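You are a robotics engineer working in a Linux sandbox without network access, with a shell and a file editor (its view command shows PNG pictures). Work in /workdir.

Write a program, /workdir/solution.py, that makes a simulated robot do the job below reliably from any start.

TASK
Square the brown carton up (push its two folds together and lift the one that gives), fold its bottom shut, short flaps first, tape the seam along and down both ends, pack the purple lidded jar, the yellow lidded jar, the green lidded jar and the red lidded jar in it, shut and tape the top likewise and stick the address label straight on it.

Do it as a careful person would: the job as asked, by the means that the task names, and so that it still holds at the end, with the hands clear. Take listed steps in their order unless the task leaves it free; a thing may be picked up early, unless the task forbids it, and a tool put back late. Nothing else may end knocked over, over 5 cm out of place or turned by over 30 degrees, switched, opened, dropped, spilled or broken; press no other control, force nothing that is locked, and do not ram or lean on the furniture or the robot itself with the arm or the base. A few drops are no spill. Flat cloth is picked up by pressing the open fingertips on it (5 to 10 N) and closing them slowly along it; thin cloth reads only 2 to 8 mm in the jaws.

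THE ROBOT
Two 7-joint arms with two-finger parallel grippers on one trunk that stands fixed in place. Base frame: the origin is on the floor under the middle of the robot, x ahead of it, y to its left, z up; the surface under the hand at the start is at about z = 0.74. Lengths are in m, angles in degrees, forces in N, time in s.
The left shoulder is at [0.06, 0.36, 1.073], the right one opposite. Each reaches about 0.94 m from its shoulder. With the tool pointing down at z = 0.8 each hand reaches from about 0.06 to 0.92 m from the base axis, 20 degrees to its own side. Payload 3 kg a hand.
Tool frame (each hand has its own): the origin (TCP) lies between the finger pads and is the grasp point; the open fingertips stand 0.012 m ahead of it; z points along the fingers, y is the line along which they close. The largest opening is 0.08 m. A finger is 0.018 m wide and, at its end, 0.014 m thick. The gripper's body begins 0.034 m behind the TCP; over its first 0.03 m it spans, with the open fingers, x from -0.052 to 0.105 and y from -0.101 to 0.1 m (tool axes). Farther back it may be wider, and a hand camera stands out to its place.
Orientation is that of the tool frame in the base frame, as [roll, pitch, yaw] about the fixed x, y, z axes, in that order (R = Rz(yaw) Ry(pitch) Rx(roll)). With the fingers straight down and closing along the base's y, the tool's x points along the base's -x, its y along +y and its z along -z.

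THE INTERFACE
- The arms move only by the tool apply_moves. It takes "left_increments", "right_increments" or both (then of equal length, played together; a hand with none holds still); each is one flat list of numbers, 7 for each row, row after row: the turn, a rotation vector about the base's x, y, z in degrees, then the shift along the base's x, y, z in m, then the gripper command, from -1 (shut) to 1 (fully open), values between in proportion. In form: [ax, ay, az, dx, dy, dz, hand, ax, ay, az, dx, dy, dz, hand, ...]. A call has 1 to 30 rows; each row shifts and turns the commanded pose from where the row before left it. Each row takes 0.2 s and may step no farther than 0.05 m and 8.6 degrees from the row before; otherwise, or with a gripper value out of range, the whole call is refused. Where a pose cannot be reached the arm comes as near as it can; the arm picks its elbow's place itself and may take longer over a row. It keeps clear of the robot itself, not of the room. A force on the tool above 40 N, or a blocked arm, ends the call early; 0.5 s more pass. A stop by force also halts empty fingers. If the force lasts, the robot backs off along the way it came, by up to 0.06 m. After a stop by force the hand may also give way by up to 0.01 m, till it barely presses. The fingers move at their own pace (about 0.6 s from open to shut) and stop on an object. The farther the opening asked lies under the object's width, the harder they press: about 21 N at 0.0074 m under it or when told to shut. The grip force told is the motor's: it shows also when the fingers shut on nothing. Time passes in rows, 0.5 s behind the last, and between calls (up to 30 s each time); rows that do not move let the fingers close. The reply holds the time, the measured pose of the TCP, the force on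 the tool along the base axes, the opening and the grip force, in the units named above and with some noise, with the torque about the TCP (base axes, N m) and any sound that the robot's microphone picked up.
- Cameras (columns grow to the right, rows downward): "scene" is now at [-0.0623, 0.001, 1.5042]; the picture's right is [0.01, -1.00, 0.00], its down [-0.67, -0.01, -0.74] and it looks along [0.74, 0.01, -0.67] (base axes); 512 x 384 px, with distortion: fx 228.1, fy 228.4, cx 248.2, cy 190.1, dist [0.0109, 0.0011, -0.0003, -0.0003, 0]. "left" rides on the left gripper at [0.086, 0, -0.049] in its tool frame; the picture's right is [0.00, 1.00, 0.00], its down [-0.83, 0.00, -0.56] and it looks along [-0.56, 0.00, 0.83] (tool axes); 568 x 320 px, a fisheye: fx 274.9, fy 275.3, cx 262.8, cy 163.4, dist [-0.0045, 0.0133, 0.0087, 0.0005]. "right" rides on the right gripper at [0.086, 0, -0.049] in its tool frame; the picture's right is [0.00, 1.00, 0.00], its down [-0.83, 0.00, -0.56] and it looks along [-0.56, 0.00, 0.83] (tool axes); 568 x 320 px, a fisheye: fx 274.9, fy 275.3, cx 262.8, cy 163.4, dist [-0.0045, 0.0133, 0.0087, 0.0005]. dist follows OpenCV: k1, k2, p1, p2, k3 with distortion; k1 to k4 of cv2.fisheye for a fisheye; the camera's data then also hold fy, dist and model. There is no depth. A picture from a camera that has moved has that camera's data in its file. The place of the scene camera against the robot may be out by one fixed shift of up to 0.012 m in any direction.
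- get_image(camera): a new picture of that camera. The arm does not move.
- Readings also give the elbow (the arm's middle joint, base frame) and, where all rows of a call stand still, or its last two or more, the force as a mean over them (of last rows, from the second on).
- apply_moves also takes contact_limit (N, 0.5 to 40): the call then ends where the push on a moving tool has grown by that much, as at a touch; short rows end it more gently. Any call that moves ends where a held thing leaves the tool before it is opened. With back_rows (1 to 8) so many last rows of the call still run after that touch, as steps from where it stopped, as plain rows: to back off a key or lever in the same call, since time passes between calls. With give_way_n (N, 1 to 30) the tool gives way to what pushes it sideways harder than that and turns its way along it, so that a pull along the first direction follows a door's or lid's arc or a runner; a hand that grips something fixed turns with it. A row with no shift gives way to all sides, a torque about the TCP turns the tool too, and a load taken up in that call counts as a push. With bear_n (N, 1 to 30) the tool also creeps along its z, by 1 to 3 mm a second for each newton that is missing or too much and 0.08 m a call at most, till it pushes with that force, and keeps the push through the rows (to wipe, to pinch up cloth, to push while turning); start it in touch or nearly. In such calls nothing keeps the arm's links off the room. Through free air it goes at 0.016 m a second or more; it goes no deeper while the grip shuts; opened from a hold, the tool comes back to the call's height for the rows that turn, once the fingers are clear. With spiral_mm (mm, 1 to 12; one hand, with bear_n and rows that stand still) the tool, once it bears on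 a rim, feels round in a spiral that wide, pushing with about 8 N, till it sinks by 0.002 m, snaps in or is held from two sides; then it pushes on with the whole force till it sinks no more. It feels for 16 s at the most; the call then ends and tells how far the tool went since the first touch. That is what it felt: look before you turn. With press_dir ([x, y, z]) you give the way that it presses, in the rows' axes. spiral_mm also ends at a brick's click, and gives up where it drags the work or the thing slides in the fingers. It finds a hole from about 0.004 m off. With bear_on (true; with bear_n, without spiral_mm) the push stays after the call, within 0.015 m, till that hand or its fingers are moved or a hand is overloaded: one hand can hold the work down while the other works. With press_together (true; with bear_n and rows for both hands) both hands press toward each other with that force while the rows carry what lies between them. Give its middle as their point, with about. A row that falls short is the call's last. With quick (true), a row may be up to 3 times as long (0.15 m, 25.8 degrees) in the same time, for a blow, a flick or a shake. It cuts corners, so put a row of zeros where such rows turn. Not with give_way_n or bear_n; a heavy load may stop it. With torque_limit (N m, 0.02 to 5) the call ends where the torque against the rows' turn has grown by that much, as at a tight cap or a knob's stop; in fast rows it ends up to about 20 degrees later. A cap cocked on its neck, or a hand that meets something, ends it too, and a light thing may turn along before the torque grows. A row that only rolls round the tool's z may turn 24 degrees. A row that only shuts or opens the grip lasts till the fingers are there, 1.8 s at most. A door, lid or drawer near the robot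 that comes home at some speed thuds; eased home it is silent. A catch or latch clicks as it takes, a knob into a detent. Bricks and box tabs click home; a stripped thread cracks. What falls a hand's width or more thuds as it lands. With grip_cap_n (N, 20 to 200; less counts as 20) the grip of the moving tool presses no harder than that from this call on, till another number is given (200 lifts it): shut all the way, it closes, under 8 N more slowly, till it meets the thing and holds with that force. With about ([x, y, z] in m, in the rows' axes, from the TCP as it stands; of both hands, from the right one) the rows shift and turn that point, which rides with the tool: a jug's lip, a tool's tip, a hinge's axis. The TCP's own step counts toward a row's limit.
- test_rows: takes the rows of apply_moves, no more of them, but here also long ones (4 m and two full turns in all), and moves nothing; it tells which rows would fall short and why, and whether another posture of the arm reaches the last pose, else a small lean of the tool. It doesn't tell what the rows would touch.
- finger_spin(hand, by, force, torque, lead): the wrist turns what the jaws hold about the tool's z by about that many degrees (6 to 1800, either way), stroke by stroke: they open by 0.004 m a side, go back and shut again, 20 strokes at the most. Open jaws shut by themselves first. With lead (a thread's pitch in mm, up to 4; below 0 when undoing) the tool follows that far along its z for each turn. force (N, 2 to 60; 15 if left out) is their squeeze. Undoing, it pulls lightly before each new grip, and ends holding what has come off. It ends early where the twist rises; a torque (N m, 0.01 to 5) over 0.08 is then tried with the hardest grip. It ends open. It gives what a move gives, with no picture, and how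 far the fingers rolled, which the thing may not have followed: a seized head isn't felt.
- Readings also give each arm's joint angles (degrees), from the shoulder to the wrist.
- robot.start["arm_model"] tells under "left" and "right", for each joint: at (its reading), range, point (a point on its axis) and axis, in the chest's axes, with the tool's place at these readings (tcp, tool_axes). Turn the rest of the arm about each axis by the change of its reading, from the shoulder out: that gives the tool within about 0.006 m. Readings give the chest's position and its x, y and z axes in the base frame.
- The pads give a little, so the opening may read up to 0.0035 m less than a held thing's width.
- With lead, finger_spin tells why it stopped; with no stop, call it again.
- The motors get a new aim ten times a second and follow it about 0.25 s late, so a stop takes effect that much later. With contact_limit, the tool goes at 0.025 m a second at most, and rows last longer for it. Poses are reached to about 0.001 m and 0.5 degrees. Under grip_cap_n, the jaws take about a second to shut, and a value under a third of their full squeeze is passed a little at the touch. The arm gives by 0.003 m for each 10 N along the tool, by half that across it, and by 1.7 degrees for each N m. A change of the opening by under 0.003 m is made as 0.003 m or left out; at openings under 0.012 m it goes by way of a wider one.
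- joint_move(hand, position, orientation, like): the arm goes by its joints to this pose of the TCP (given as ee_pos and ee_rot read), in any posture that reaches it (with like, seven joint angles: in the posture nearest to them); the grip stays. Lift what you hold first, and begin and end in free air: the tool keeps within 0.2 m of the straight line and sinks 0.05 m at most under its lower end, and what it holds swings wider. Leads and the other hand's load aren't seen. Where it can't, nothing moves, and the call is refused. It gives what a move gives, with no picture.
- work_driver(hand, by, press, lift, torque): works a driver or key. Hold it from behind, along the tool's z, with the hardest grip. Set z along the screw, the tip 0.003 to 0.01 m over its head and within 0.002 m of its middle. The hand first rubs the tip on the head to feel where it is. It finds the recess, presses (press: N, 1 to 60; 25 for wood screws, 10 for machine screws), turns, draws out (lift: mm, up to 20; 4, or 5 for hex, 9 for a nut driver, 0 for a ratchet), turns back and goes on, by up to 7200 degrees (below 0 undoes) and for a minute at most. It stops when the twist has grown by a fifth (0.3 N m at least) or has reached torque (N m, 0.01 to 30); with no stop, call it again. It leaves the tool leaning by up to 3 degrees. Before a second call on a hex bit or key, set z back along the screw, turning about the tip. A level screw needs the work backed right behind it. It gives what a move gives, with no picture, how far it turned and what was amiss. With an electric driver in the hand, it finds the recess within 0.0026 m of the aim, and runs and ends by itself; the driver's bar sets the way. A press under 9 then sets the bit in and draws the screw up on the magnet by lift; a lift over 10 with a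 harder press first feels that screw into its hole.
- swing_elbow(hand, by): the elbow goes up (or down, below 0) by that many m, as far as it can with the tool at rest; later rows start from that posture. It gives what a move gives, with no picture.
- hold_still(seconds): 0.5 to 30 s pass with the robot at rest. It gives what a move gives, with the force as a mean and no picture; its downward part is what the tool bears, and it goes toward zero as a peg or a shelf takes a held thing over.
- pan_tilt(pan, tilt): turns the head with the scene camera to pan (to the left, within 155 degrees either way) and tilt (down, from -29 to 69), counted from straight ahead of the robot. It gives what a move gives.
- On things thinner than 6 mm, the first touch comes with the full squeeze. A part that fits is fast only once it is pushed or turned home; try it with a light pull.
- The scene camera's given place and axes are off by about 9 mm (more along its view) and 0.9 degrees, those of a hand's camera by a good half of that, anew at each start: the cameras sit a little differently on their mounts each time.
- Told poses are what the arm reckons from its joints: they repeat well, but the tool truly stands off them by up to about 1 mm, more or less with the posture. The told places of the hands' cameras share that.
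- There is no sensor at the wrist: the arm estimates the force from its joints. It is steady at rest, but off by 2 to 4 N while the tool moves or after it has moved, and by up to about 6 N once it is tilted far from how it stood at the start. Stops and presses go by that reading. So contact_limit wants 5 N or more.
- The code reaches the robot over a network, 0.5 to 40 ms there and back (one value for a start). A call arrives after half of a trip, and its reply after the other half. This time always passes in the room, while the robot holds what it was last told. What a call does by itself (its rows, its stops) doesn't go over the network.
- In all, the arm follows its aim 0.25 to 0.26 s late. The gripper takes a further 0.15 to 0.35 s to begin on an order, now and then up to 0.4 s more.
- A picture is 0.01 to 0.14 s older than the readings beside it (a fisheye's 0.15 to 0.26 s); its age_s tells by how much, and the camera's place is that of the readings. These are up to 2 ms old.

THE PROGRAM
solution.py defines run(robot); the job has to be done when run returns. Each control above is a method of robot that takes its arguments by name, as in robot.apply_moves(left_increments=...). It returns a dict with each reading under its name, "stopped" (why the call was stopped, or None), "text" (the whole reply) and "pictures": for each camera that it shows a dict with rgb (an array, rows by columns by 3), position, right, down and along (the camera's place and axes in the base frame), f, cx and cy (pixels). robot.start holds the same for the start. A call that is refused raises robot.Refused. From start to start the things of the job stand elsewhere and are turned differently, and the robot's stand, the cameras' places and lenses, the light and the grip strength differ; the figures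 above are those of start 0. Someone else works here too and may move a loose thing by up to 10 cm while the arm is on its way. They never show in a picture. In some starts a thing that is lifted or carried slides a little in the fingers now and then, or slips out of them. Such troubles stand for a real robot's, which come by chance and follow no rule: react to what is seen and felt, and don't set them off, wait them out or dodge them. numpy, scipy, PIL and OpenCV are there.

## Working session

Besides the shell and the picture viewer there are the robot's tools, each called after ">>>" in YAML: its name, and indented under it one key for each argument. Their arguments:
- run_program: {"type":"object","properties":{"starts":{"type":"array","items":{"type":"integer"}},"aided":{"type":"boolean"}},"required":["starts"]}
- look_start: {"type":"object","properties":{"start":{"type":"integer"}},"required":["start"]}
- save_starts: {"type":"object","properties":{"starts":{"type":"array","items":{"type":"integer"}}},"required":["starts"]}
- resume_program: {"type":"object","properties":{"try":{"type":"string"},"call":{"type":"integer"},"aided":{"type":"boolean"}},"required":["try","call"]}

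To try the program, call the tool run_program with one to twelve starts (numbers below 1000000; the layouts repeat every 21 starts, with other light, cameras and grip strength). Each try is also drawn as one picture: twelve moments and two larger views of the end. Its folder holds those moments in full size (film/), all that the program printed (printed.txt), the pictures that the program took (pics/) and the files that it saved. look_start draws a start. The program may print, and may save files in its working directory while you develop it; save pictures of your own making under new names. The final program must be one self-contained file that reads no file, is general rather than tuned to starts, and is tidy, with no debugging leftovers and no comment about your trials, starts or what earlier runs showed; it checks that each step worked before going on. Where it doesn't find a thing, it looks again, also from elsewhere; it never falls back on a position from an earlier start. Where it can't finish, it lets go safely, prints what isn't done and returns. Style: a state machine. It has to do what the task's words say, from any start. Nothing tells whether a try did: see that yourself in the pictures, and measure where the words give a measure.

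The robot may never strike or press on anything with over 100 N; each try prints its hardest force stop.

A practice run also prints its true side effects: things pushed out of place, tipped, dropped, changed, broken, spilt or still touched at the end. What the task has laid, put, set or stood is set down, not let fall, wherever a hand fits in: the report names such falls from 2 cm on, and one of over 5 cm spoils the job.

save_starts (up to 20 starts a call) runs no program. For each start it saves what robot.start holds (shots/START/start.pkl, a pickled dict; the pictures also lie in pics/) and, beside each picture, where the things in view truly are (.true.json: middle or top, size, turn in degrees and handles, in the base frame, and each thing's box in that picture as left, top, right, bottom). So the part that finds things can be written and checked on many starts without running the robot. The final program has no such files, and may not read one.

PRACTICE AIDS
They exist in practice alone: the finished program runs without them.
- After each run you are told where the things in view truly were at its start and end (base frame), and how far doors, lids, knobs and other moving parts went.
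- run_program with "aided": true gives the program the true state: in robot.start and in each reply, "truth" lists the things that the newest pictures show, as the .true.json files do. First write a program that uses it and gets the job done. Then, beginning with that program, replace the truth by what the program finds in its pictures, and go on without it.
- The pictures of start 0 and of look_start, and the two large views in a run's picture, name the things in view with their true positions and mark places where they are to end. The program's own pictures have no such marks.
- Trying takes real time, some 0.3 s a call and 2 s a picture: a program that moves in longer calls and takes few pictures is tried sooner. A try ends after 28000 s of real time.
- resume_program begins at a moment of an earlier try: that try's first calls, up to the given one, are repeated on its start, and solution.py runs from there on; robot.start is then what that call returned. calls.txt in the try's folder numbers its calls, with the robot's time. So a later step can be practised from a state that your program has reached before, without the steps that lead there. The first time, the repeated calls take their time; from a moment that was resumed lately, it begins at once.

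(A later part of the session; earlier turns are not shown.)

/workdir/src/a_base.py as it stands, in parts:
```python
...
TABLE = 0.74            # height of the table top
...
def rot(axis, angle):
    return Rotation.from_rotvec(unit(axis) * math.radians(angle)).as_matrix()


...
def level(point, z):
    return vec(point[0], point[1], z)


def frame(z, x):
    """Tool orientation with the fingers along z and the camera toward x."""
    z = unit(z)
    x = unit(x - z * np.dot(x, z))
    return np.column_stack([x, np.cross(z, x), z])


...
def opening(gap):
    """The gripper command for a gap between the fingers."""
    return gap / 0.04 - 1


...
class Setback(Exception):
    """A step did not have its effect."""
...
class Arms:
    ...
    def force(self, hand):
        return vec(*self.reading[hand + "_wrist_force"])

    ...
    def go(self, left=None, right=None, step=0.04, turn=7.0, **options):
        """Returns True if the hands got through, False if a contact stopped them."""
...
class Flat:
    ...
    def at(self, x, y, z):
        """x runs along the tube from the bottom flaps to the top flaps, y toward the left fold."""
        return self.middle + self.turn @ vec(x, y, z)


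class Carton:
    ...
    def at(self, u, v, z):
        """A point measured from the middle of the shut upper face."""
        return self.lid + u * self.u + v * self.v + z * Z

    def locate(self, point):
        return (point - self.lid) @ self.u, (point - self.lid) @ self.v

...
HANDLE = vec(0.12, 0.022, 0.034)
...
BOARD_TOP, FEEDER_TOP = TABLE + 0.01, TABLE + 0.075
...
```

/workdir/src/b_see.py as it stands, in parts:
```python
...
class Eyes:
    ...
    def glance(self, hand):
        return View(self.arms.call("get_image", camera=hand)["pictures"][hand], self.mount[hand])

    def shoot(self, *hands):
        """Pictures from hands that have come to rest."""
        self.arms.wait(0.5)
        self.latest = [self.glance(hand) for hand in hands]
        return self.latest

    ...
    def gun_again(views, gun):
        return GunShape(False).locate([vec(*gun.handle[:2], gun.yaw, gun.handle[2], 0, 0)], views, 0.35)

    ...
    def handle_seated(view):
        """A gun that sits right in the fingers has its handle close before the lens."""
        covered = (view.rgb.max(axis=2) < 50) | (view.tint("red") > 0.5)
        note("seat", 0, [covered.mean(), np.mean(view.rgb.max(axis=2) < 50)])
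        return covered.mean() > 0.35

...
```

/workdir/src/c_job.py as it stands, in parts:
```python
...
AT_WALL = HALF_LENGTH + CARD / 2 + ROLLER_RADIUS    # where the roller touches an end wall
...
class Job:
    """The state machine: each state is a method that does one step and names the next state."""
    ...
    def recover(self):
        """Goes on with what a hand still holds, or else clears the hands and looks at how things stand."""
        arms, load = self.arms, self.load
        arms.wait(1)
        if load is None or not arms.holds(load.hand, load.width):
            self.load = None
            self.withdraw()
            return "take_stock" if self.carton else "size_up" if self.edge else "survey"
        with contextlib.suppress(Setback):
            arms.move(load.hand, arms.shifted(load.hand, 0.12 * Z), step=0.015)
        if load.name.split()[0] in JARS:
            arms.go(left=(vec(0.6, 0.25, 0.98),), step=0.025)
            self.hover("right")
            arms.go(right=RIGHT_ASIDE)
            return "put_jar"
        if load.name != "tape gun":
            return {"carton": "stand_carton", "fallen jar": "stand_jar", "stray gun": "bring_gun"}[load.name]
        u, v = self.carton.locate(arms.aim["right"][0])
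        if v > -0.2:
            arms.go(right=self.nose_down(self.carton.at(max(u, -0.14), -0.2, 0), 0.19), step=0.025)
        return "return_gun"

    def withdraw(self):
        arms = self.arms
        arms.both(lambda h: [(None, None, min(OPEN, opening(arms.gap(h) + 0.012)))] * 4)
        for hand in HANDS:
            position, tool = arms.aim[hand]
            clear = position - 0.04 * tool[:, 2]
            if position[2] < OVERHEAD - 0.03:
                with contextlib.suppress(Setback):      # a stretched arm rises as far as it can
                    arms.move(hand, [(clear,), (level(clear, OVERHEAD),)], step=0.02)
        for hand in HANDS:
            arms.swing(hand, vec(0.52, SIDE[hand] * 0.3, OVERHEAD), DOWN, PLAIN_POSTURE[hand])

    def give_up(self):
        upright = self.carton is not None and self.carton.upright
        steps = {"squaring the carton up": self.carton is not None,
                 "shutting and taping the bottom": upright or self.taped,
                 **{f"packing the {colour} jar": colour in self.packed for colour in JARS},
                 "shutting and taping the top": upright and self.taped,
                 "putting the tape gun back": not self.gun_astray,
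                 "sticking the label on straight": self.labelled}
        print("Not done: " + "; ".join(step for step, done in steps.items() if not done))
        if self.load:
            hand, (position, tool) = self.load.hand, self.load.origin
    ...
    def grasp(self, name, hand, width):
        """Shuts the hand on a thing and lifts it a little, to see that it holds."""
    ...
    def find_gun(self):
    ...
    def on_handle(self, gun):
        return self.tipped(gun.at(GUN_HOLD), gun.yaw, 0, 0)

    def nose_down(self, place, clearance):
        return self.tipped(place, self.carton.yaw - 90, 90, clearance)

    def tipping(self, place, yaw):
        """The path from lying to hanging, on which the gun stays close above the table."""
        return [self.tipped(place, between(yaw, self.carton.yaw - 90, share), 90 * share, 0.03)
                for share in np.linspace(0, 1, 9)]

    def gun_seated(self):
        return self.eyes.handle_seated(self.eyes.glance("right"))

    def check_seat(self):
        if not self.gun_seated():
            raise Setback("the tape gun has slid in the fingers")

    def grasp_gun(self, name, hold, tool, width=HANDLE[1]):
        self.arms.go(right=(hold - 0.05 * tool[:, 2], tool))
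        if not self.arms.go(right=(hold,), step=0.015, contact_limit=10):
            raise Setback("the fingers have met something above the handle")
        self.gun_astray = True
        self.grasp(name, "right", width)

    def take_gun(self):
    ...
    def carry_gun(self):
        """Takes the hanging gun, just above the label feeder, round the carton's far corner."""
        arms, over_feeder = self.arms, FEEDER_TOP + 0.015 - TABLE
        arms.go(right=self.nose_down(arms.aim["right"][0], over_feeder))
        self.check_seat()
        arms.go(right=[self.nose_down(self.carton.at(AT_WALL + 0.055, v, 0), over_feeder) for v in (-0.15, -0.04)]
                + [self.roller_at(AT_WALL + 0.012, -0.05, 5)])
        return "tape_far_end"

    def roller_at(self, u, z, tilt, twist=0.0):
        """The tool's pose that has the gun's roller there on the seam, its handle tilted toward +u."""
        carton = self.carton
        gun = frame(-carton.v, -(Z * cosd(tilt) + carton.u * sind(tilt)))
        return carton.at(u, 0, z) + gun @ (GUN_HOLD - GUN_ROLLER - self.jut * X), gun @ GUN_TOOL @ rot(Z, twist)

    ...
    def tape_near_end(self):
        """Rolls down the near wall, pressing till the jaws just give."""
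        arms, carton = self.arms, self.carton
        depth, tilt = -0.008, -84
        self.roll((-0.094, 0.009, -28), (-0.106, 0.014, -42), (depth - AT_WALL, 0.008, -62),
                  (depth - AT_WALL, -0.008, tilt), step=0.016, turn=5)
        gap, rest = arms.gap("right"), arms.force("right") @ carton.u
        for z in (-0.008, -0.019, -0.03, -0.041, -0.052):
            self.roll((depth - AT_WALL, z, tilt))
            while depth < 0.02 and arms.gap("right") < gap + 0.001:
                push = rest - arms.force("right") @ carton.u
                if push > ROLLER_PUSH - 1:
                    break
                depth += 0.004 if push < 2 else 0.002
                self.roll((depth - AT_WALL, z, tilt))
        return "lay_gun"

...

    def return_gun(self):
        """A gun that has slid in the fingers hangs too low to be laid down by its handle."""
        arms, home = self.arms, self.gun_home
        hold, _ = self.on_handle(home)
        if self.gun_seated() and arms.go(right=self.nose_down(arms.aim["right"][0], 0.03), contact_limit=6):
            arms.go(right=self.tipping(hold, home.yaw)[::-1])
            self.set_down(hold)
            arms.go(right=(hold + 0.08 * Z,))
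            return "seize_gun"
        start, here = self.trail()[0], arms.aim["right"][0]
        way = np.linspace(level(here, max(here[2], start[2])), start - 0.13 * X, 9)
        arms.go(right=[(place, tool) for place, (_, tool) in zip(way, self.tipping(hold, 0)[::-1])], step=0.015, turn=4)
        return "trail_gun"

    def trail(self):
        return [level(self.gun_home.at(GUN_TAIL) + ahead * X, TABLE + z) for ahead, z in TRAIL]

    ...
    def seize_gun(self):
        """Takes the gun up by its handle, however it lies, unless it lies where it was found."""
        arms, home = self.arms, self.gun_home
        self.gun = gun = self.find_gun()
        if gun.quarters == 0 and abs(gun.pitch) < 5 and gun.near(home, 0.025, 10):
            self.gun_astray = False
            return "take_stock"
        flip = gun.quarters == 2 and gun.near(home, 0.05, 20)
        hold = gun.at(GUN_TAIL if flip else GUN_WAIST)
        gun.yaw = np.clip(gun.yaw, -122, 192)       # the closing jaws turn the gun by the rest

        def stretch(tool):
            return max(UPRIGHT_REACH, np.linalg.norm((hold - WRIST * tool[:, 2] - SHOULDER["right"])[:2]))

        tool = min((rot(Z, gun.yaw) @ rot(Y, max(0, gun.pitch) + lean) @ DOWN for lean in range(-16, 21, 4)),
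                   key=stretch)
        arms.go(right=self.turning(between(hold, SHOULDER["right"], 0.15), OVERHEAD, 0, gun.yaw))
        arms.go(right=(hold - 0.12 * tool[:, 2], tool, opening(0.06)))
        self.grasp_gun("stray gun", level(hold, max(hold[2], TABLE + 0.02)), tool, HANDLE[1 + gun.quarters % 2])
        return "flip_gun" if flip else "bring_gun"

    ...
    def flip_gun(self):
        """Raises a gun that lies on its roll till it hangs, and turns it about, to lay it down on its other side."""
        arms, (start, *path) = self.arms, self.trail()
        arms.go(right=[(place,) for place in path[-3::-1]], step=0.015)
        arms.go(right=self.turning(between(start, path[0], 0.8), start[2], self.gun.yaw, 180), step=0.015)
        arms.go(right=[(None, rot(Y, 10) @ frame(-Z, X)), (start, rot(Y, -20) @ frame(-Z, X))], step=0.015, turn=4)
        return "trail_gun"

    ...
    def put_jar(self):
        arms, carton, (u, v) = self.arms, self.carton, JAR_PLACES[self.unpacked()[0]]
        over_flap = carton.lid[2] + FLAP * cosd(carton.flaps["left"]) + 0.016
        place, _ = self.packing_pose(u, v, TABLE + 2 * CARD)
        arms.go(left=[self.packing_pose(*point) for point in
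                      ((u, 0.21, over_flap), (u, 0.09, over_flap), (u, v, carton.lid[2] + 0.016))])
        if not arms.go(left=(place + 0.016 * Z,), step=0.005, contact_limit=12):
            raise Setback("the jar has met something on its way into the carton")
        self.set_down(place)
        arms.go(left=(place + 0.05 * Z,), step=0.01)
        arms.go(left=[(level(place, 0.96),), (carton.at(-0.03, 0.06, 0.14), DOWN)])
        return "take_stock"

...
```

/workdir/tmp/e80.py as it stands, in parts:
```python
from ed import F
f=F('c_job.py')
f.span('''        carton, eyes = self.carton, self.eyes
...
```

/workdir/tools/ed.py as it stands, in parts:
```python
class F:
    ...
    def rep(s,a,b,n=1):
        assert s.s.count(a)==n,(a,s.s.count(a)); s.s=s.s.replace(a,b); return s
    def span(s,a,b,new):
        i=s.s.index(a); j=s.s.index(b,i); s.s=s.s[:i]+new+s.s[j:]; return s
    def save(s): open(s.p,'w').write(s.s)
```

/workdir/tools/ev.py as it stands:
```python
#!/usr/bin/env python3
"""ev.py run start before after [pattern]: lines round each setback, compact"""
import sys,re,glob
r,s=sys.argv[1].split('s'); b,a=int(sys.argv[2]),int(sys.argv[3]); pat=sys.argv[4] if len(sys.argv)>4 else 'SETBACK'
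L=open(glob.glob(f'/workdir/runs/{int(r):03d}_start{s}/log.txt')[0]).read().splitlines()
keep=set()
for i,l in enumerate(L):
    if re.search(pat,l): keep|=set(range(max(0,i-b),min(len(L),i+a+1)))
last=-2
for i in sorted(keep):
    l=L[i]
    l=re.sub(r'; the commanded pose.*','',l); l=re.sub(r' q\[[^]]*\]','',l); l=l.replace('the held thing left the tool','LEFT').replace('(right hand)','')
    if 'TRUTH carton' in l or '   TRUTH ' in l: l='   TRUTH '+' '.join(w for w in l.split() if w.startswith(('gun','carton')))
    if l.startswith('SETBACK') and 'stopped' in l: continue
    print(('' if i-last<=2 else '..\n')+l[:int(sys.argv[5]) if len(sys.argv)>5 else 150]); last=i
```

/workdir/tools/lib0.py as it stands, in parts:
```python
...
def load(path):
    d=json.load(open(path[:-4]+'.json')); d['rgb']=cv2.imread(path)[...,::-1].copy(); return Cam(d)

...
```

```bash
cd /workdir && cat tools/aik.py | head -70; cat tmp/k10.py | head -50; python3 tools/ev.py 82s58 4 1 'SETBACK return' 260 | head -24; grep -h 'reach' runs/082_start58/log.txt | cut -c1-330 | head -4
```

```text
"""analytic IK (q7 as parameter) and path feasibility"""
import sys; sys.path.insert(0,'/workdir/tools')
import numpy as np
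from lib0 import V,rot,frame,unit,cosd,sind,X,Y,Z,DOWN
LO=np.array([-164,-99,-164,6,-164,-33,-209.]);HI=np.array([164,99,164,174,164,179,119.])
def Rz(a):
    c,s=np.cos(a),np.sin(a); o=np.zeros_like(a); return np.stack([np.stack([c,-s,o],-1),np.stack([s,c,o],-1),np.stack([o,o,o+1],-1)],-2)
def Ry(a):
    c,s=np.cos(a),np.sin(a); o=np.zeros_like(a); return np.stack([np.stack([c,o,s],-1),np.stack([o,o+1,o],-1),np.stack([-s,o,c],-1)],-2)
T=lambda R:np.swapaxes(R,-1,-2)
mv=lambda R,v:np.einsum('...ij,...j->...i',R,v)
def aik(h,p,R,dq=1.0):
    sg=1 if h=='right' else -1
    S=V(0.06,-0.36*sg,1.073)
    q7=np.radians(np.arange(-209,119.01,dq))
    R6=R@Rz(-sg*q7)
    W=p-R[:,2]*0.2071+0.088*R6[:,:,0]
    d=S-W; L=np.linalg.norm(d,axis=1)
    a,b=np.hypot(.316,.0825),np.hypot(.384,.0825); al,be=np.arctan2(.0825,.316),np.arctan2(.0825,.384)
    c=(L*L-a*a-b*b)/(2*a*b); ok=np.abs(c)<=1
    out=[]
    for s4 in (1,):
        q4=s4*np.arccos(np.clip(c,-1,1))+al+be
        # shoulder as seen from the wrist in link 4's frame
        e=V(.0825,0,-.384)+mv(Ry(-q4),V(-.0825,0,-.316))
        d6=mv(T(R6),d)
        r=np.hypot(d6[:,0],d6[:,2]); k=e[:,2]/r; ok2=ok&(np.abs(k)<=1)
        for s6 in (1,-1):
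            q6=np.arctan2(-d6[:,0],d6[:,2])+s6*np.arccos(np.clip(k,-1,1))
            q6=(q6+np.radians(107))%(2*np.pi)-np.radians(107)
            d5=mv(Ry(q6),d6)
            z5=np.arctan2(e[:,1],e[:,0])-np.arctan2(d5[:,1],d5[:,0]); z5=(z5+np.pi)%(2*np.pi)-np.pi
            R3=R6@Ry(-q6)@Rz(-z5)@Ry(-q4)
            for s2 in (1,-1):
                q2=s2*np.arccos(np.clip(R3[:,2,2],-1,1))
                z1=np.arctan2(s2*R3[:,1,2],s2*R3[:,0,2]); z3=np.arctan2(s2*R3[:,2,1],-s2*R3[:,2,0])
                q=np.degrees(np.stack([sg*z1,q2,sg*z3,q4,sg*z5,q6,q7],1))
                el=S+mv(R3,V(.0825,0,.316))
                out.append(np.hstack([q,el])[ok2])
    q=np.vstack(out); m=np.minimum(q[:,:7]-LO,HI-q[:,:7]); m[:,3]=np.minimum(m[:,3],q[:,3]-28)
    m=m.min(1); k=m>0
    return q[k],m[k]
def path_margin(h,path,jump=22,dq=1.0,trace=False,elbow_min=0.85):
    """best min-margin along a continuous path"""
    prev=None; hist=[]
    for p,R in path:
        q,m=aik(h,p,R,dq); k=(q[:,9]>elbow_min)&(q[:,7]>-0.1); q,m=q[k],m[k]
        if not len(q): return (-1,len(hist)) if trace else -1
        if prev is not None:
            D=np.abs(q[:,None,:7]-prev[0][None,:,:7]).max(2)
            s=np.where(D<jump,prev[1][None]-D*1e-3,-1); j=s.argmax(1); m=np.minimum(m,s.max(1))
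            if m.max()<=0: return (-1,len(hist)) if trace else -1
        else: j=None
        prev=(q,m); hist.append((q,j))
    if not trace: return m.max()
    i=m.argmax(); best=m[i]; qs=[]
    for q,j in hist[::-1]:
        qs.append(q[i]); i=j[i] if j is not None else None
    return best,np.array(qs[::-1])
if __name__=='__main__':
    from kin import fk
    np.set_printoptions(precision=2,suppress=True,linewidth=200)
    for h in ('left','right'):
        q0=[20,40,30,100,60,50,30]; p,R,_,_=fk(h,q0); q,m=aik(h,p,R); print(q[np.abs(q[:,:7]-q0).max(1).argmin()],len(q))
import sys; sys.path.insert(0,'/workdir/tools')
from aik import *
np.set_printoptions(precision=0,suppress=True,linewidth=200)
def pose(x,y,z,yaw,pitch,roll): return V(x,y,z), rot(Z,yaw)@rot(Y,pitch)@rot(X,roll)@rot(Y,-16)@DOWN
def dense(W,n=8):
    out=[]
    for a,b in zip(W,W[1:]):
        for s in np.linspace(0,1,n,endpoint=False): out.append(pose(*(np.array(a)*(1-s)+np.array(b)*s)))
    return out+[pose(*W[-1])]
def follow(W,q0):
    qs=[]
    for p,R in dense(W):
        q,m=aik('right',p,R,0.25); q=q[m>0.5][:,:7]
        j=(((q-q0)**2)*[1,1,1,1,1,1,1]).sum(1).argmin(); qs.append(q[j]); q0=q[j]
    qs=np.array(qs); return qs
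qb=np.array([8,5,21,166,139,80,-78.])
end=[(0.69,-0.47,0.795,15,0,0)]
for z0,x0,y0,yw in ((0.912,0.363,-0.05,-5),(0.845,0.335,-0.03,-8)):
  s=(x0,y0,z0,yw,6,90)
  for name,W in dict(
   C1=[s,(x0-.015,y0-.12,z0,yw,6,90),(0.52,-0.4,0.83,5,0,35)],
   C2=[s,(x0-.015,y0-.12,0.83,yw,0,90),(0.5,-0.36,0.84,5,0,50)],
   C2b=[s,(x0-.015,y0-.12,0.80,yw,-10,90),(0.5,-0.36,0.84,5,0,50)],
   C3=[s,(x0-.005,y0-.17,z0,yw+15,6,90),(0.52,-0.4,0.84,5,0,50)],
   C4=[s,(x0-.015,y0-.12,z0,yw,6,60),(0.52,-0.4,0.83,5,0,30)],
   C5=[s,(x0-.015,y0-.13,0.82,yw,0,60),(0.52,-0.4,0.82,5,0,30)],
   UP=[s,(x0-.01,y0-.02,z0+.085,yw,6,90),(x0+.14,y0-.14,z0+.085,yw,3,80),(0.6,-0.4,0.85,5,0,45)],
   ).items():
    qs=follow(W+end,qb); print(z0,name,'max q4',qs[:,3].max().round(),'max jump',np.abs(np.diff(qs,axis=0)).max().round(), qs[0],qs[8],qs[16],qs[-1])
..
164 t284 recover:966 |R [810,-293,1130] F[2.6,3.0,-6.3] g22.1
== return_gun (after call 164) jut 0.0 hang 0.0
   HANDLE_SEATED False score [[0.25,0.12]] 
166 t286 return_gun:1489 |R [786,-335,1119] F[0.7,1.6,-5.0] g22.1 >> right hand out of reach, approached as far as the arm can: row 10 (row 10: the arm is stretched; short by 0.006 m and 3.0 degrees)
SETBACK return_gun the right hand fell short of its aim
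   TRUTH carton[649,-149,861]y-5t90 gun[815,-379,1048]y-76t63
..
171 t289 recover:956 |R [785,-335,1127] F[0.7,2.5,-1.4] g22.1 >> right hand out of reach, approached as far as the arm can: row 1 (row 1: the arm is stretched; short by 0.007 m and 0.0 degrees)
== return_gun (after call 171) jut 0.0 hang 0.0
   HANDLE_SEATED False score [[0.26,0.13]] 
173 t293 return_gun:1489 |R [763,-377,1113] F[0.6,1.1,-2.8] g22.1 >> right hand out of reach, approached as far as the arm can: row 18 (row 18: the arm is stretched; short by 0.004 m and 3.0 degrees)
SETBACK return_gun the right hand fell short of its aim
   TRUTH carton[649,-148,861]y-5t90 gun[797,-424,1047]y-71t58
..
178 t296 recover:956 |R [762,-377,1120] F[0.4,0.7,-2.8] g22.1 >> right hand out of reach, approached as far as the arm can: row 1 (row 1: the arm is stretched; short by 0.008 m and 0.0 degrees)
== return_gun (after call 178) jut 0.0 hang 0.0
   HANDLE_SEATED False score [[0.27,0.14]] 
180 t301 return_gun:1489 |R [739,-418,1105] F[-0.9,2.0,-3.8] g22.1 >> right hand out of reach, approached as far as the arm can: row 23 (row 23: the arm is stretched; short by 0.003 m and 3.0 degrees)
SETBACK return_gun the right hand fell short of its aim
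   TRUTH carton[649,-148,861]y-5t90 gun[782,-468,1045]y-64t51
..
247 t414 recover:966 |R [810,-289,1132] F[0.5,4.8,-3.7] g22.1
== return_gun (after call 247) jut 0.0 hang 0.0
166 t286 return_gun:1489 |R [786,-335,1119] F[0.7,1.6,-5.0] g22.1 >> right hand out of reach, approached as far as the arm can: row 10 (row 10: the arm is stretched; short by 0.006 m and 3.0 degrees)
171 t289 recover:956 |R [785,-335,1127] F[0.7,2.5,-1.4] g22.1 >> right hand out of reach, approached as far as the arm can: row 1 (row 1: the arm is stretched; short by 0.007 m and 0.0 degrees)
173 t293 return_gun:1489 |R [763,-377,1113] F[0.6,1.1,-2.8] g22.1 >> right hand out of reach, approached as far as the arm can: row 18 (row 18: the arm is stretched; short by 0.004 m and 3.0 degrees)
178 t296 recover:956 |R [762,-377,1120] F[0.4,0.7,-2.8] g22.1 >> right hand out of reach, approached as far as the arm can: row 1 (row 1: the arm is stretched; short by 0.008 m and 0.0 degrees)
```

```bash
cd /workdir && cp -r src tmp/src_082 && cat > tmp/e1.py <<'E'
from ed import F
f=F('c_job.py')
f.span('''        if load.name != "tape gun":
''','''        return "return_gun"

    def withdraw''','''        return {"carton": "stand_carton", "fallen jar": "stand_jar", "tape gun": "return_gun",
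                "stray gun": "bring_gun"}[load.name]

    def withdraw''') if False else None
f.rep('''        if load.name != "tape gun":
            return {"carton": "stand_carton", "fallen jar": "stand_jar", "stray gun": "bring_gun"}[load.name]
        u, v = self.carton.locate(arms.aim["right"][0])
        if v > -0.2:
            arms.go(right=self.nose_down(self.carton.at(max(u, -0.14), -0.2, 0), 0.19), step=0.025)
        return "return_gun"
''','''        return {"carton": "stand_carton", "fallen jar": "stand_jar", "tape gun": "return_gun",
                "stray gun": "bring_gun"}[load.name]
''')
f.rep('''    def gun_seated(self):
        return self.eyes.handle_seated(self.eyes.glance("right"))

    def check_seat(self):
        if not self.gun_seated():
            raise Setback("the tape gun has slid in the fingers")

    def grasp_gun(self, name, hold, tool, width=HANDLE[1]):
        self.arms.go(right=(hold - 0.05 * tool[:, 2], tool))
        if not self.arms.go(right=(hold,), step=0.015, contact_limit=10):
            raise Setback("the fingers have met something above the handle")
        self.gun_astray = True
        self.grasp(name, "right", width)
''','''    def check_seat(self):
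        if not self.eyes.handle_seated(self.eyes.glance("right")):
            raise Setback("the tape gun has slid in the fingers")
''')
f.rep('''        arms = self.arms
        for _ in range(3):
            gun = self.find_gun()
            if gun.quarters or abs(gun.pitch) > 5:
                break
            hold, tool = self.on_handle(gun)
            arms.go(right=(hold - 0.14 * tool[:, 2], tool, opening(0.05)))
            gun = self.eyes.gun_again(self.eyes.shoot("right"), gun)
            if gun is not None:
                self.gun_home, self.jut = self.gun_home or gun, 0.0
                self.grasp_gun("tape gun", *self.on_handle(gun))
                arms.go(right=self.tipping(hold, gun.yaw))
                return "carry_gun"
        self.gun_astray = self.gun_home is not None
        raise Setback("the tape gun does not lie ready")
''','''        arms = self.arms
        for _ in range(3):
            gun = self.find_gun()
            if gun.quarters or abs(gun.pitch) > 5:
                break
            hold, tool = self.on_handle(gun)
            arms.go(right=(hold - 0.14 * tool[:, 2], tool, opening(0.05)))
            gun = self.eyes.gun_again(self.eyes.shoot("right"), gun)
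            if gun is None:
                continue
            hold, tool = self.on_handle(gun)
            arms.go(right=(hold - 0.05 * tool[:, 2], tool))
            if not arms.go(right=(hold,), step=0.015, contact_limit=10):
                raise Setback("the fingers have met something above the handle")
            self.gun_home, self.gun_astray, self.jut = self.gun_home or gun, True, 0.0
            self.grasp("tape gun", "right", HANDLE[1])
            arms.go(right=self.tipping(hold, gun.yaw))
            return "carry_gun"
        self.gun_astray = self.gun_home is not None
        raise Setback("the tape gun does not lie ready")
''')
f.rep('''        """Takes the hanging gun, just above the label feeder, round the carton's far corner."""
        arms, over_feeder = self.arms, FEEDER_TOP + 0.015 - TABLE
        arms.go(right=self.nose_down(arms.aim["right"][0], over_feeder))
        self.check_seat()
        arms.go(right=[self.nose_down(self.carton.at(AT_WALL + 0.055, v, 0), over_feeder) for v in (-0.15, -0.04)]
                + [self.roller_at(AT_WALL + 0.012, -0.05, 5)])
''','''        """Takes the hanging gun low to the carton's side, and just above the label feeder round its far corner."""
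        arms, carton, behind = self.arms, self.carton, AT_WALL + 0.055
        arms.go(right=self.nose_down(carton.at(0.04, -0.165, 0), 0.03))
        self.check_seat()
        arms.go(right=[self.nose_down(carton.at(u, v, 0), FEEDER_TOP + 0.015 - TABLE)
                       for u, v in ((0.075, -0.155), (behind, -0.135), (behind, -0.04))]
                + [self.roller_at(AT_WALL + 0.012, -0.05, 5)], step=0.048)
''')
f.rep('''                  (depth - AT_WALL, -0.008, tilt), step=0.016, turn=5)
        gap, rest = arms.gap("right"), arms.force("right") @ carton.u
        for z in (-0.008, -0.019, -0.03, -0.041, -0.052):
''','''                  (depth - AT_WALL, -0.008, tilt), step=0.028, turn=7)
        gap, rest = arms.gap("right"), arms.force("right") @ carton.u
        depth += 0.004
        for z in (-0.008, -0.019, -0.03, -0.041, -0.052):
''')
f.span('''    def return_gun(self):''','''    def trail(self):''','''    def return_gun(self):
        """Takes a gun that may hang from its handle's end back over the feeder, and turns the hand upright on it."""
        arms, carton, start = self.arms, self.carton, self.trail()[0] - 0.16 * X
        here = arms.aim["right"][0]
        u, v = carton.locate(here)
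        if v > -0.2:
            aside, tool = self.nose_down(carton.at(max(u, -0.14), -0.2, 0), 0.19)
            arms.go(right=(level(aside, max(aside[2], here[2])), tool), step=0.025)
        arms.go(right=self.nose_down(start, 0.19), step=0.025)
        arms.go(right=[(start, tool) for _, tool in self.tipping(start, 0)[::-1]], step=0.015, turn=5)
        return "trail_gun"

''')
f.rep('''        arms.go(right=(hold - 0.12 * tool[:, 2], tool, opening(0.06)))
        self.grasp_gun("stray gun", level(hold, max(hold[2], TABLE + 0.02)), tool, HANDLE[1 + gun.quarters % 2])
''','''        arms.go(right=(None, tool, opening(0.06)))
        arms.go(right=[(hold - 0.12 * tool[:, 2],), (level(hold, max(hold[2], TABLE + 0.02)),)], contact_limit=10)
        self.grasp("stray gun", "right", HANDLE[1 + gun.quarters % 2])
''')
f.rep('''(start, rot(Y, -20) @ frame(-Z, X))], step=0.015, turn=4)''','''(start, rot(Y, -50) @ frame(-Z, X))], step=0.015, turn=4)''')
f.rep('''        if not arms.go(left=(place + 0.016 * Z,), step=0.005, contact_limit=12):
            raise Setback("the jar has met something on its way into the carton")
''','''        arms.go(left=(place + 0.04 * Z,), step=0.015)
        if not arms.go(left=(place + 0.016 * Z,), step=0.005, contact_limit=12):
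            raise Setback("the jar has met something on its way into the carton")
''')
f.save()
E
cd tools && cat ed.py && PYTHONPATH=.:$PYTHONPATH python3 ../tmp/e1.py && cd .. && grep -n -A16 'def return_gun' src/c_job.py | cut -c1-100 | tail -8
```

```text
class F:
    def __init__(s,name): s.p='/workdir/src/'+name; s.s=open(s.p).read()
    def rep(s,a,b,n=1):
        assert s.s.count(a)==n,(a,s.s.count(a)); s.s=s.s.replace(a,b); return s
    def span(s,a,b,new):
        i=s.s.index(a); j=s.s.index(b,i); s.s=s.s[:i]+new+s.s[j:]; return s
    def save(s): open(s.p,'w').write(s.s)
610-        arms.go(right=[(start, tool) for _, tool in self.tipping(start, 0)[::-1]], step=0.015, t
611-        return "trail_gun"
612-
613-    def trail(self):
614-        return [level(self.gun_home.at(GUN_TAIL) + ahead * X, TABLE + z) for ahead, z in TRAIL]
615-
616-    def trail_gun(self):
617-        """Lays down a gun that hangs from its handle's end: the hand backs away, and the nose s
```

```bash
cd /workdir && cat >> exp/s3.py <<'E'

def grasp_gun(self, name, hold, tool, width=HANDLE[1]):
    self.arms.go(right=(hold - 0.05 * tool[:, 2], tool))
    self.arms.go(right=(hold,), step=0.015, contact_limit=10)
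    self.gun_astray = True
    self.grasp(name, "right", width)
Job.grasp_gun = grasp_gun
E
cat > exp/d1.py <<'E'
DETAIL=0
DRILLS=[('caught',0.1),('flip',),('caught',0.03),('flip',),('caught',0.105)]
E
python3 tools/build.py x=exp/d1.py,exp/s3.py strict=0 keep=0 && python3 -c "import solution"
```

```text
(no output)
```

>>> run_program:
  starts: [64,66,62,0]
  aided: true

```text
start 64: the program ran to its end; ended at 434 s after 197 calls; force stops 0; side effects: none; picture: runs/083_start64/film.png
truly, at the start (base frame, m): brown carton middle [0.724, 0.006, 0.742], turned -105.0 degrees; purple lidded jar middle [0.762, 0.29, 0.782], turned -98.0 degrees; brown carton inside top [0.681, 0.017, 0.813], turned -105.0 degrees; yellow lidded jar middle [0.762, 0.2, 0.782], turned -80.0 degrees; green lidded jar middle [0.848, 0.29, 0.782], turned -85.0 degrees; red lidded jar middle [0.848, 0.2, 0.782], turned -102.0 degrees; address label middle [0.849, -0.3, 0.815], turned -83.0 degrees; brown carton back bottom flap middle [0.605, -0.108, 0.751], turned to 0.0 degrees (shut 90.0, open 0.0); brown carton right bottom flap middle [0.602, -0.133, 0.744], turned to -0.0 degrees (shut 90.0, open 0.0); brown carton back wall middle [0.688, -0.13, 0.751], turned to 178.0 degrees (shut 90.0, open 0.0); brown carton front bottom flap middle [0.64, 0.028, 0.742], turned to 0.0 degrees (shut 90.0, open 0.0); brown carton left bottom flap middle [0.65, 0.051, 0.748], turned to 0.0 degrees (shut 90.0, open 0.0); brown carton back top flap middle [0.772, -0.152, 0.751], turned to 0.0 degrees (shut 90.0, open 0.0); brown carton left wall middle [0.73, 0.03, 0.748], turned to 2.0 degrees (shut 90.0, open 0.0); brown carton front top flap middle [0.807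, -0.016, 0.742], turned to 0.0 degrees (shut 90.0, open 0.0); brown carton left top flap middle [0.81, 0.009, 0.748], turned to 0.0 degrees (shut 90.0, open 0.0)
truly, at the end (base frame, m): purple lidded jar middle [0.762, 0.29, 0.782], turned -98.0 degrees; brown carton inside top [0.681, 0.017, 0.813], turned -105.0 degrees; yellow lidded jar middle [0.762, 0.2, 0.782], turned -80.0 degrees; green lidded jar middle [0.848, 0.29, 0.782], turned -85.0 degrees; red lidded jar middle [0.848, 0.2, 0.782], turned -102.0 degrees; address label middle [0.853, -0.301, 0.815], turned -81.0 degrees; red tape gun middle [0.749, -0.443, 0.769], turned 14.0 degrees; brown carton right wall middle [0.682, -0.154, 0.744], turned to 2.0 degrees (shut 90.0, open 0.0); label feeder middle [0.879, -0.297, 0.777], turned -81.0 degrees; brown carton right bottom flap middle [0.602, -0.133, 0.744], turned to -0.0 degrees (shut 90.0, open 0.0); brown carton right top flap middle [0.762, -0.175, 0.744], turned to -0.0 degrees (shut 90.0, open 0.0); brown carton back wall middle [0.688, -0.13, 0.751], turned to 178.0 degrees (shut 90.0, open 0.0); brown carton back bottom flap middle [0.605, -0.108, 0.751], turned to 0.0 degrees (shut 90.0, open 0.0); brown carton back top flap middle [0.772, -0.152, 0.751], turned to 0.0 degrees (shut 90.0, open 0.0); brown carton left bottom flap middle [0.65, 0.051, 0.748], turned to 0.0 degrees (shut 90.0, open 0.0); parcel board middle [0.805, 0.245, 0.745], turned -90.0 degrees
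truly, parts that move: brown carton back bottom flap turns from 90 (shut) to 0 (open) degrees: 0 at the start, 0 to 0 on the way, 0 at the end; brown carton right bottom flap turns from 90 (shut) to 0 (open) degrees: -0 at the start, -0 to -0 on the way, -0 at the end; brown carton back wall turns from 90 (shut) to 0 (open) degrees: 178 at the start, 178 to 178 on the way, 178 at the end; brown carton front bottom flap turns from 90 (shut) to 0 (open) degrees: 0 at the start, 0 to 0 on the way, 0 at the end; brown carton left bottom flap turns from 90 (shut) to 0 (open) degrees: 0 at the start, 0 to 0 on the way, 0 at the end; brown carton back top flap turns from 90 (shut) to 0 (open) degrees: 0 at the start, 0 to 0 on the way, 0 at the end; brown carton left wall turns from 90 (shut) to 0 (open) degrees: 2 at the start, 2 to 2 on the way, 2 at the end; brown carton front top flap turns from 90 (shut) to 0 (open) degrees: 0 at the start, 0 to 0 on the way, 0 at the end
Setback in flip_gun: stopped in row 4 (right hand): the held thing left the tool; the commanded pose is now the measured one
Setback in trail_gun: the right hand fell short of its aim

start 66: the program ran to its end; ended at 443 s after 329 calls; force stops 0; side effects: tape gun on the floor; picture: runs/083_start66/film.png
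truly, at the start (base frame, m): brown carton middle [0.722, -0.006, 0.742], turned -103.0 degrees; purple lidded jar middle [0.748, 0.287, 0.782], turned -85.0 degrees; brown carton inside top [0.678, 0.004, 0.813], turned -103.0 degrees; yellow lidded jar middle [0.768, 0.199, 0.782], turned -67.0 degrees; green lidded jar middle [0.832, 0.306, 0.782], turned -72.0 degrees; red lidded jar middle [0.852, 0.218, 0.782], turned -89.0 degrees; address label middle [0.848, -0.295, 0.815], turned -93.0 degrees; brown carton back bottom flap middle [0.606, -0.123, 0.751], turned to 0.0 degrees (shut 90.0, open 0.0); brown carton right bottom flap middle [0.604, -0.148, 0.744], turned to -0.0 degrees (shut 90.0, open 0.0); brown carton back wall middle [0.69, -0.142, 0.751], turned to 178.0 degrees (shut 90.0, open 0.0); brown carton front bottom flap middle [0.637, 0.014, 0.742], turned to 0.0 degrees (shut 90.0, open 0.0); parcel board middle [0.8, 0.253, 0.745], turned -77.0 degrees; brown carton left bottom flap middle [0.647, 0.037, 0.748], turned to 0.0 degrees (shut 90.0, open 0.0); brown carton back top flap middle [0.774, -0.162, 0.751], turned to 0.0 degrees (shut 90.0, open 0.0); brown carton left wall middle [0.727, 0.018, 0.748], turned to 2.0 degrees (shut 90.0, open 0.0); brown carton front top flap middle [0.806, -0.026, 0.742], turned to 0.0 degrees (shut 90.0, open 0.0)
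truly, at the end (base frame, m): brown carton middle [0.722, -0.006, 0.742], turned -103.0 degrees; purple lidded jar middle [0.748, 0.287, 0.782], turned -85.0 degrees; brown carton inside top [0.678, 0.004, 0.813], turned -103.0 degrees; yellow lidded jar middle [0.768, 0.199, 0.782], turned -67.0 degrees; green lidded jar middle [0.832, 0.306, 0.782], turned -72.0 degrees; red lidded jar middle [0.852, 0.218, 0.782], turned -89.0 degrees; address label middle [0.85, -0.295, 0.815], turned -91.0 degrees; brown carton right bottom flap middle [0.604, -0.148, 0.744], turned to -0.0 degrees (shut 90.0, open 0.0); brown carton back bottom flap middle [0.606, -0.123, 0.751], turned to 0.0 degrees (shut 90.0, open 0.0); brown carton back wall middle [0.69, -0.142, 0.751], turned to 178.0 degrees (shut 90.0, open 0.0); brown carton back top flap middle [0.774, -0.162, 0.751], turned to 0.0 degrees (shut 90.0, open 0.0); parcel board middle [0.8, 0.253, 0.745], turned -77.0 degrees; brown carton left bottom flap middle [0.647, 0.037, 0.748], turned to 0.0 degrees (shut 90.0, open 0.0); brown carton front bottom flap middle [0.637, 0.014, 0.742], turned to 0.0 degrees (shut 90.0, open 0.0)
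truly, parts that move: brown carton back bottom flap turns from 90 (shut) to 0 (open) degrees: 0 at the start, 0 to 0 on the way, 0 at the end; brown carton right bottom flap turns from 90 (shut) to 0 (open) degrees: -0 at the start, -0 to -0 on the way, -0 at the end; brown carton back wall turns from 90 (shut) to 0 (open) degrees: 178 at the start, 178 to 178 on the way, 178 at the end; brown carton front bottom flap turns from 90 (shut) to 0 (open) degrees: 0 at the start, 0 to 0 on the way, 0 at the end; brown carton left bottom flap turns from 90 (shut) to 0 (open) degrees: 0 at the start, 0 to 0 on the way, 0 at the end; brown carton back top flap turns from 90 (shut) to 0 (open) degrees: 0 at the start, 0 to 0 on the way, 0 at the end; brown carton left wall turns from 90 (shut) to 0 (open) degrees: 2 at the start, 2 to 2 on the way, 2 at the end; brown carton front top flap turns from 90 (shut) to 0 (open) degrees: 0 at the start, 0 to 0 on the way, 0 at the end
Setback in trail_gun: the right hand fell short of its aim
Setback in bring_gun: stopped in row 29 (right hand): the held thing left the tool; the commanded pose is now the measured one
Setback in seize_gun: the tape gun is not to be seen
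Setback in seize_gun: the tape gun is not to be seen
Setback in seize_gun: the tape gun is not to be seen
Setback in seize_gun: the tape gun is not to be seen
Setback in seize_gun: the tape gun is not to be seen
Setback in seize_gun: the tape gun is not to be seen
Setback in seize_gun: the tape gun is not to be seen
Setback in seize_gun: the tape gun is not to be seen
Setback in seize_gun: the tape gun is not to be seen
Setback in seize_gun: the tape gun is not to be seen
Setback in seize_gun: the tape gun is not to be seen
Not done: shutting and taping the bottom; packing the purple jar; packing the yellow jar; packing the green jar; packing the red jar; shutting and taping the top; putting the tape gun back; sticking the label on straight

start 62: the program ran to its end; ended at 631 s after 286 calls; force stops 0; side effects: none; picture: runs/083_start62/film.png
truly, at the start (base frame, m): brown carton middle [0.75, 0.02, 0.742], turned -90.0 degrees; purple lidded jar middle [0.762, 0.29, 0.782], turned -98.0 degrees; brown carton inside top [0.705, 0.02, 0.813], turned -90.0 degrees; yellow lidded jar middle [0.762, 0.2, 0.782], turned -80.0 degrees; green lidded jar middle [0.848, 0.29, 0.782], turned -85.0 degrees; red lidded jar middle [0.848, 0.2, 0.782], turned -102.0 degrees; address label middle [0.859, -0.31, 0.815], turned -90.0 degrees; brown carton right bottom flap middle [0.668, -0.145, 0.744], turned to -0.0 degrees (shut 90.0, open 0.0); brown carton back bottom flap middle [0.664, -0.12, 0.751], turned to 0.0 degrees (shut 90.0, open 0.0); brown carton back wall middle [0.75, -0.12, 0.751], turned to 178.0 degrees (shut 90.0, open 0.0); red tape gun middle [0.745, -0.425, 0.769], turned 10.0 degrees; parcel board middle [0.805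, 0.245, 0.745], turned -90.0 degrees; brown carton front bottom flap middle [0.664, 0.02, 0.742], turned to 0.0 degrees (shut 90.0, open 0.0); brown carton back top flap middle [0.836, -0.12, 0.751], turned to 0.0 degrees (shut 90.0, open 0.0); brown carton left bottom flap middle [0.668, 0.045, 0.748], turned to 0.0 degrees (shut 90.0, open 0.0); label feeder middle [0.885, -0.31, 0.777], turned -90.0 degrees
truly, at the end (base frame, m): brown carton middle [0.75, 0.02, 0.742], turned -90.0 degrees; purple lidded jar middle [0.762, 0.29, 0.782], turned -98.0 degrees; brown carton inside top [0.705, 0.02, 0.814], turned -90.0 degrees; yellow lidded jar middle [0.762, 0.2, 0.782], turned -80.0 degrees; green lidded jar middle [0.848, 0.29, 0.782], turned -85.0 degrees; red lidded jar middle [0.848, 0.2, 0.782], turned -102.0 degrees; address label middle [0.908, -0.303, 0.815], turned -63.0 degrees; brown carton back bottom flap middle [0.664, -0.12, 0.75], turned to 0.4 degrees (shut 90.0, open 0.0); red tape gun middle [0.751, -0.456, 0.767], turned 10.0 degrees; brown carton back wall middle [0.75, -0.12, 0.751], turned to 178.0 degrees (shut 90.0, open 0.0); parcel board middle [0.805, 0.245, 0.745], turned -90.0 degrees; brown carton left bottom flap middle [0.667, 0.045, 0.748], turned to 0.0 degrees (shut 90.0, open 0.0); brown carton front bottom flap middle [0.663, 0.02, 0.742], turned to -0.0 degrees (shut 90.0, open 0.0)
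truly, parts that move: brown carton right bottom flap turns from 90 (shut) to 0 (open) degrees: -0 at the start, -0 to -0 on the way, 0 at the end; brown carton back bottom flap turns from 90 (shut) to 0 (open) degrees: 0 at the start, 0 to 0.4 on the way, 0.4 at the end; brown carton back wall turns from 90 (shut) to 0 (open) degrees: 178 at the start, 178 to 178 on the way, 178 at the end; brown carton front bottom flap turns from 90 (shut) to 0 (open) degrees: 0 at the start, 0 to 0 on the way, -0 at the end; brown carton back top flap turns from 90 (shut) to 0 (open) degrees: 0 at the start, 0 to 0 on the way, 0 at the end; brown carton left bottom flap turns from 90 (shut) to 0 (open) degrees: 0 at the start, 0 to 0 on the way, 0 at the end; brown carton left wall turns from 90 (shut) to 0 (open) degrees: 2 at the start, 2 to 2 on the way, 2 at the end; brown carton right wall turns from 90 (shut) to 0 (open) degrees: 2 at the start, 2 to 2 on the way, 2 at the end
Setback in return_gun: stopped in row 6 (right hand): the held thing left the tool; the commanded pose is now the measured one
Setback in flip_gun: stopped in row 6 (right hand): the held thing left the tool; the commanded pose is now the measured one
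Setback in trail_gun: the right hand fell short of its aim
Setback in flip_gun: the right hand fell short of its aim
Setback in flip_gun: the right hand fell short of its aim
Not done: shutting and taping the bottom; packing the purple jar; packing the yellow jar; packing the green jar; packing the red jar; shutting and taping the top; putting the tape gun back; sticking the label on straight

start 0: the program ran to its end; ended at 669 s after 294 calls; force stops 0; side effects: none; picture: runs/083_start0/film.png
truly, at the start (base frame, m): brown carton middle [0.713, 0.023, 0.742], turned -82.0 degrees; purple lidded jar middle [0.771, 0.291, 0.782], turned -103.0 degrees; brown carton inside top [0.669, 0.017, 0.813], turned -82.0 degrees; yellow lidded jar middle [0.763, 0.201, 0.782], turned -85.0 degrees; green lidded jar middle [0.857, 0.283, 0.782], turned -90.0 degrees; red lidded jar middle [0.849, 0.193, 0.782], turned -107.0 degrees; address label middle [0.826, -0.281, 0.815], turned -85.0 degrees; brown carton back bottom flap middle [0.646, -0.127, 0.751], turned to 0.0 degrees (shut 90.0, open 0.0); brown carton back wall middle [0.732, -0.115, 0.751], turned to 178.0 degrees (shut 90.0, open 0.0); label feeder middle [0.852, -0.278, 0.777], turned -85.0 degrees; brown carton back top flap middle [0.817, -0.104, 0.751], turned to 0.0 degrees (shut 90.0, open 0.0); brown carton front bottom flap middle [0.627, 0.012, 0.742], turned to 0.0 degrees (shut 90.0, open 0.0); red tape gun middle [0.762, -0.451, 0.769], turned 14.0 degrees; brown carton left bottom flap middle [0.628, 0.037, 0.748], turned to 0.0 degrees (shut 90.0, open 0.0)
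truly, at the end (base frame, m): brown carton middle [0.721, 0.038, 0.742], turned -84.0 degrees; purple lidded jar middle [0.771, 0.291, 0.782], turned -103.0 degrees; brown carton inside top [0.677, 0.033, 0.813], turned -84.0 degrees; yellow lidded jar middle [0.763, 0.201, 0.782], turned -85.0 degrees; green lidded jar middle [0.857, 0.283, 0.782], turned -90.0 degrees; red lidded jar middle [0.849, 0.193, 0.782], turned -107.0 degrees; address label middle [0.826, -0.281, 0.815], turned -85.0 degrees; brown carton back bottom flap middle [0.649, -0.11, 0.751], turned to -0.0 degrees (shut 90.0, open 0.0); brown carton left bottom flap middle [0.636, 0.054, 0.748], turned to 0.0 degrees (shut 90.0, open 0.0); brown carton back wall middle [0.735, -0.102, 0.751], turned to 178.0 degrees (shut 90.0, open 0.0); parcel board middle [0.81, 0.242, 0.745], turned -95.0 degrees; brown carton front bottom flap middle [0.635, 0.029, 0.742], turned to 0.0 degrees (shut 90.0, open 0.0); label feeder middle [0.852, -0.278, 0.777], turned -85.0 degrees; brown carton left wall middle [0.718, 0.063, 0.748], turned to 2.0 degrees (shut 90.0, open 0.0)
truly, parts that move: brown carton back bottom flap turns from 90 (shut) to 0 (open) degrees: 0 at the start, 0 to 0 on the way, -0 at the end; brown carton back wall turns from 90 (shut) to 0 (open) degrees: 178 at the start, 178 to 178 on the way, 178 at the end; brown carton back top flap turns from 90 (shut) to 0 (open) degrees: 0 at the start, 0 to 0 on the way, 0 at the end; brown carton front bottom flap turns from 90 (shut) to 0 (open) degrees: 0 at the start, 0 to 0 on the way, 0 at the end; brown carton left bottom flap turns from 90 (shut) to 0 (open) degrees: 0 at the start, 0 to 0 on the way, 0 at the end; brown carton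 left wall turns from 90 (shut) to 0 (open) degrees: 2 at the start, 2 to 2 on the way, 2 at the end; brown carton left top flap turns from 90 (shut) to 0 (open) degrees: 0 at the start, 0 to 0 on the way, 0 at the end; brown carton right bottom flap turns from 90 (shut) to 0 (open) degrees: -0 at the start, -0 to -0 on the way, -0 at the end
Setback in flip_gun: stopped in row 7 (right hand): the held thing left the tool; the commanded pose is now the measured one
Setback in trail_gun: the right hand fell short of its aim
Setback in trail_gun: the right hand fell short of its aim
Setback in trail_gun: the right hand fell short of its aim
Not done: shutting and taping the bottom; packing the purple jar; packing the yellow jar; packing the green jar; packing the red jar; shutting and taping the top; putting the tape gun back; sticking the label on straight
```

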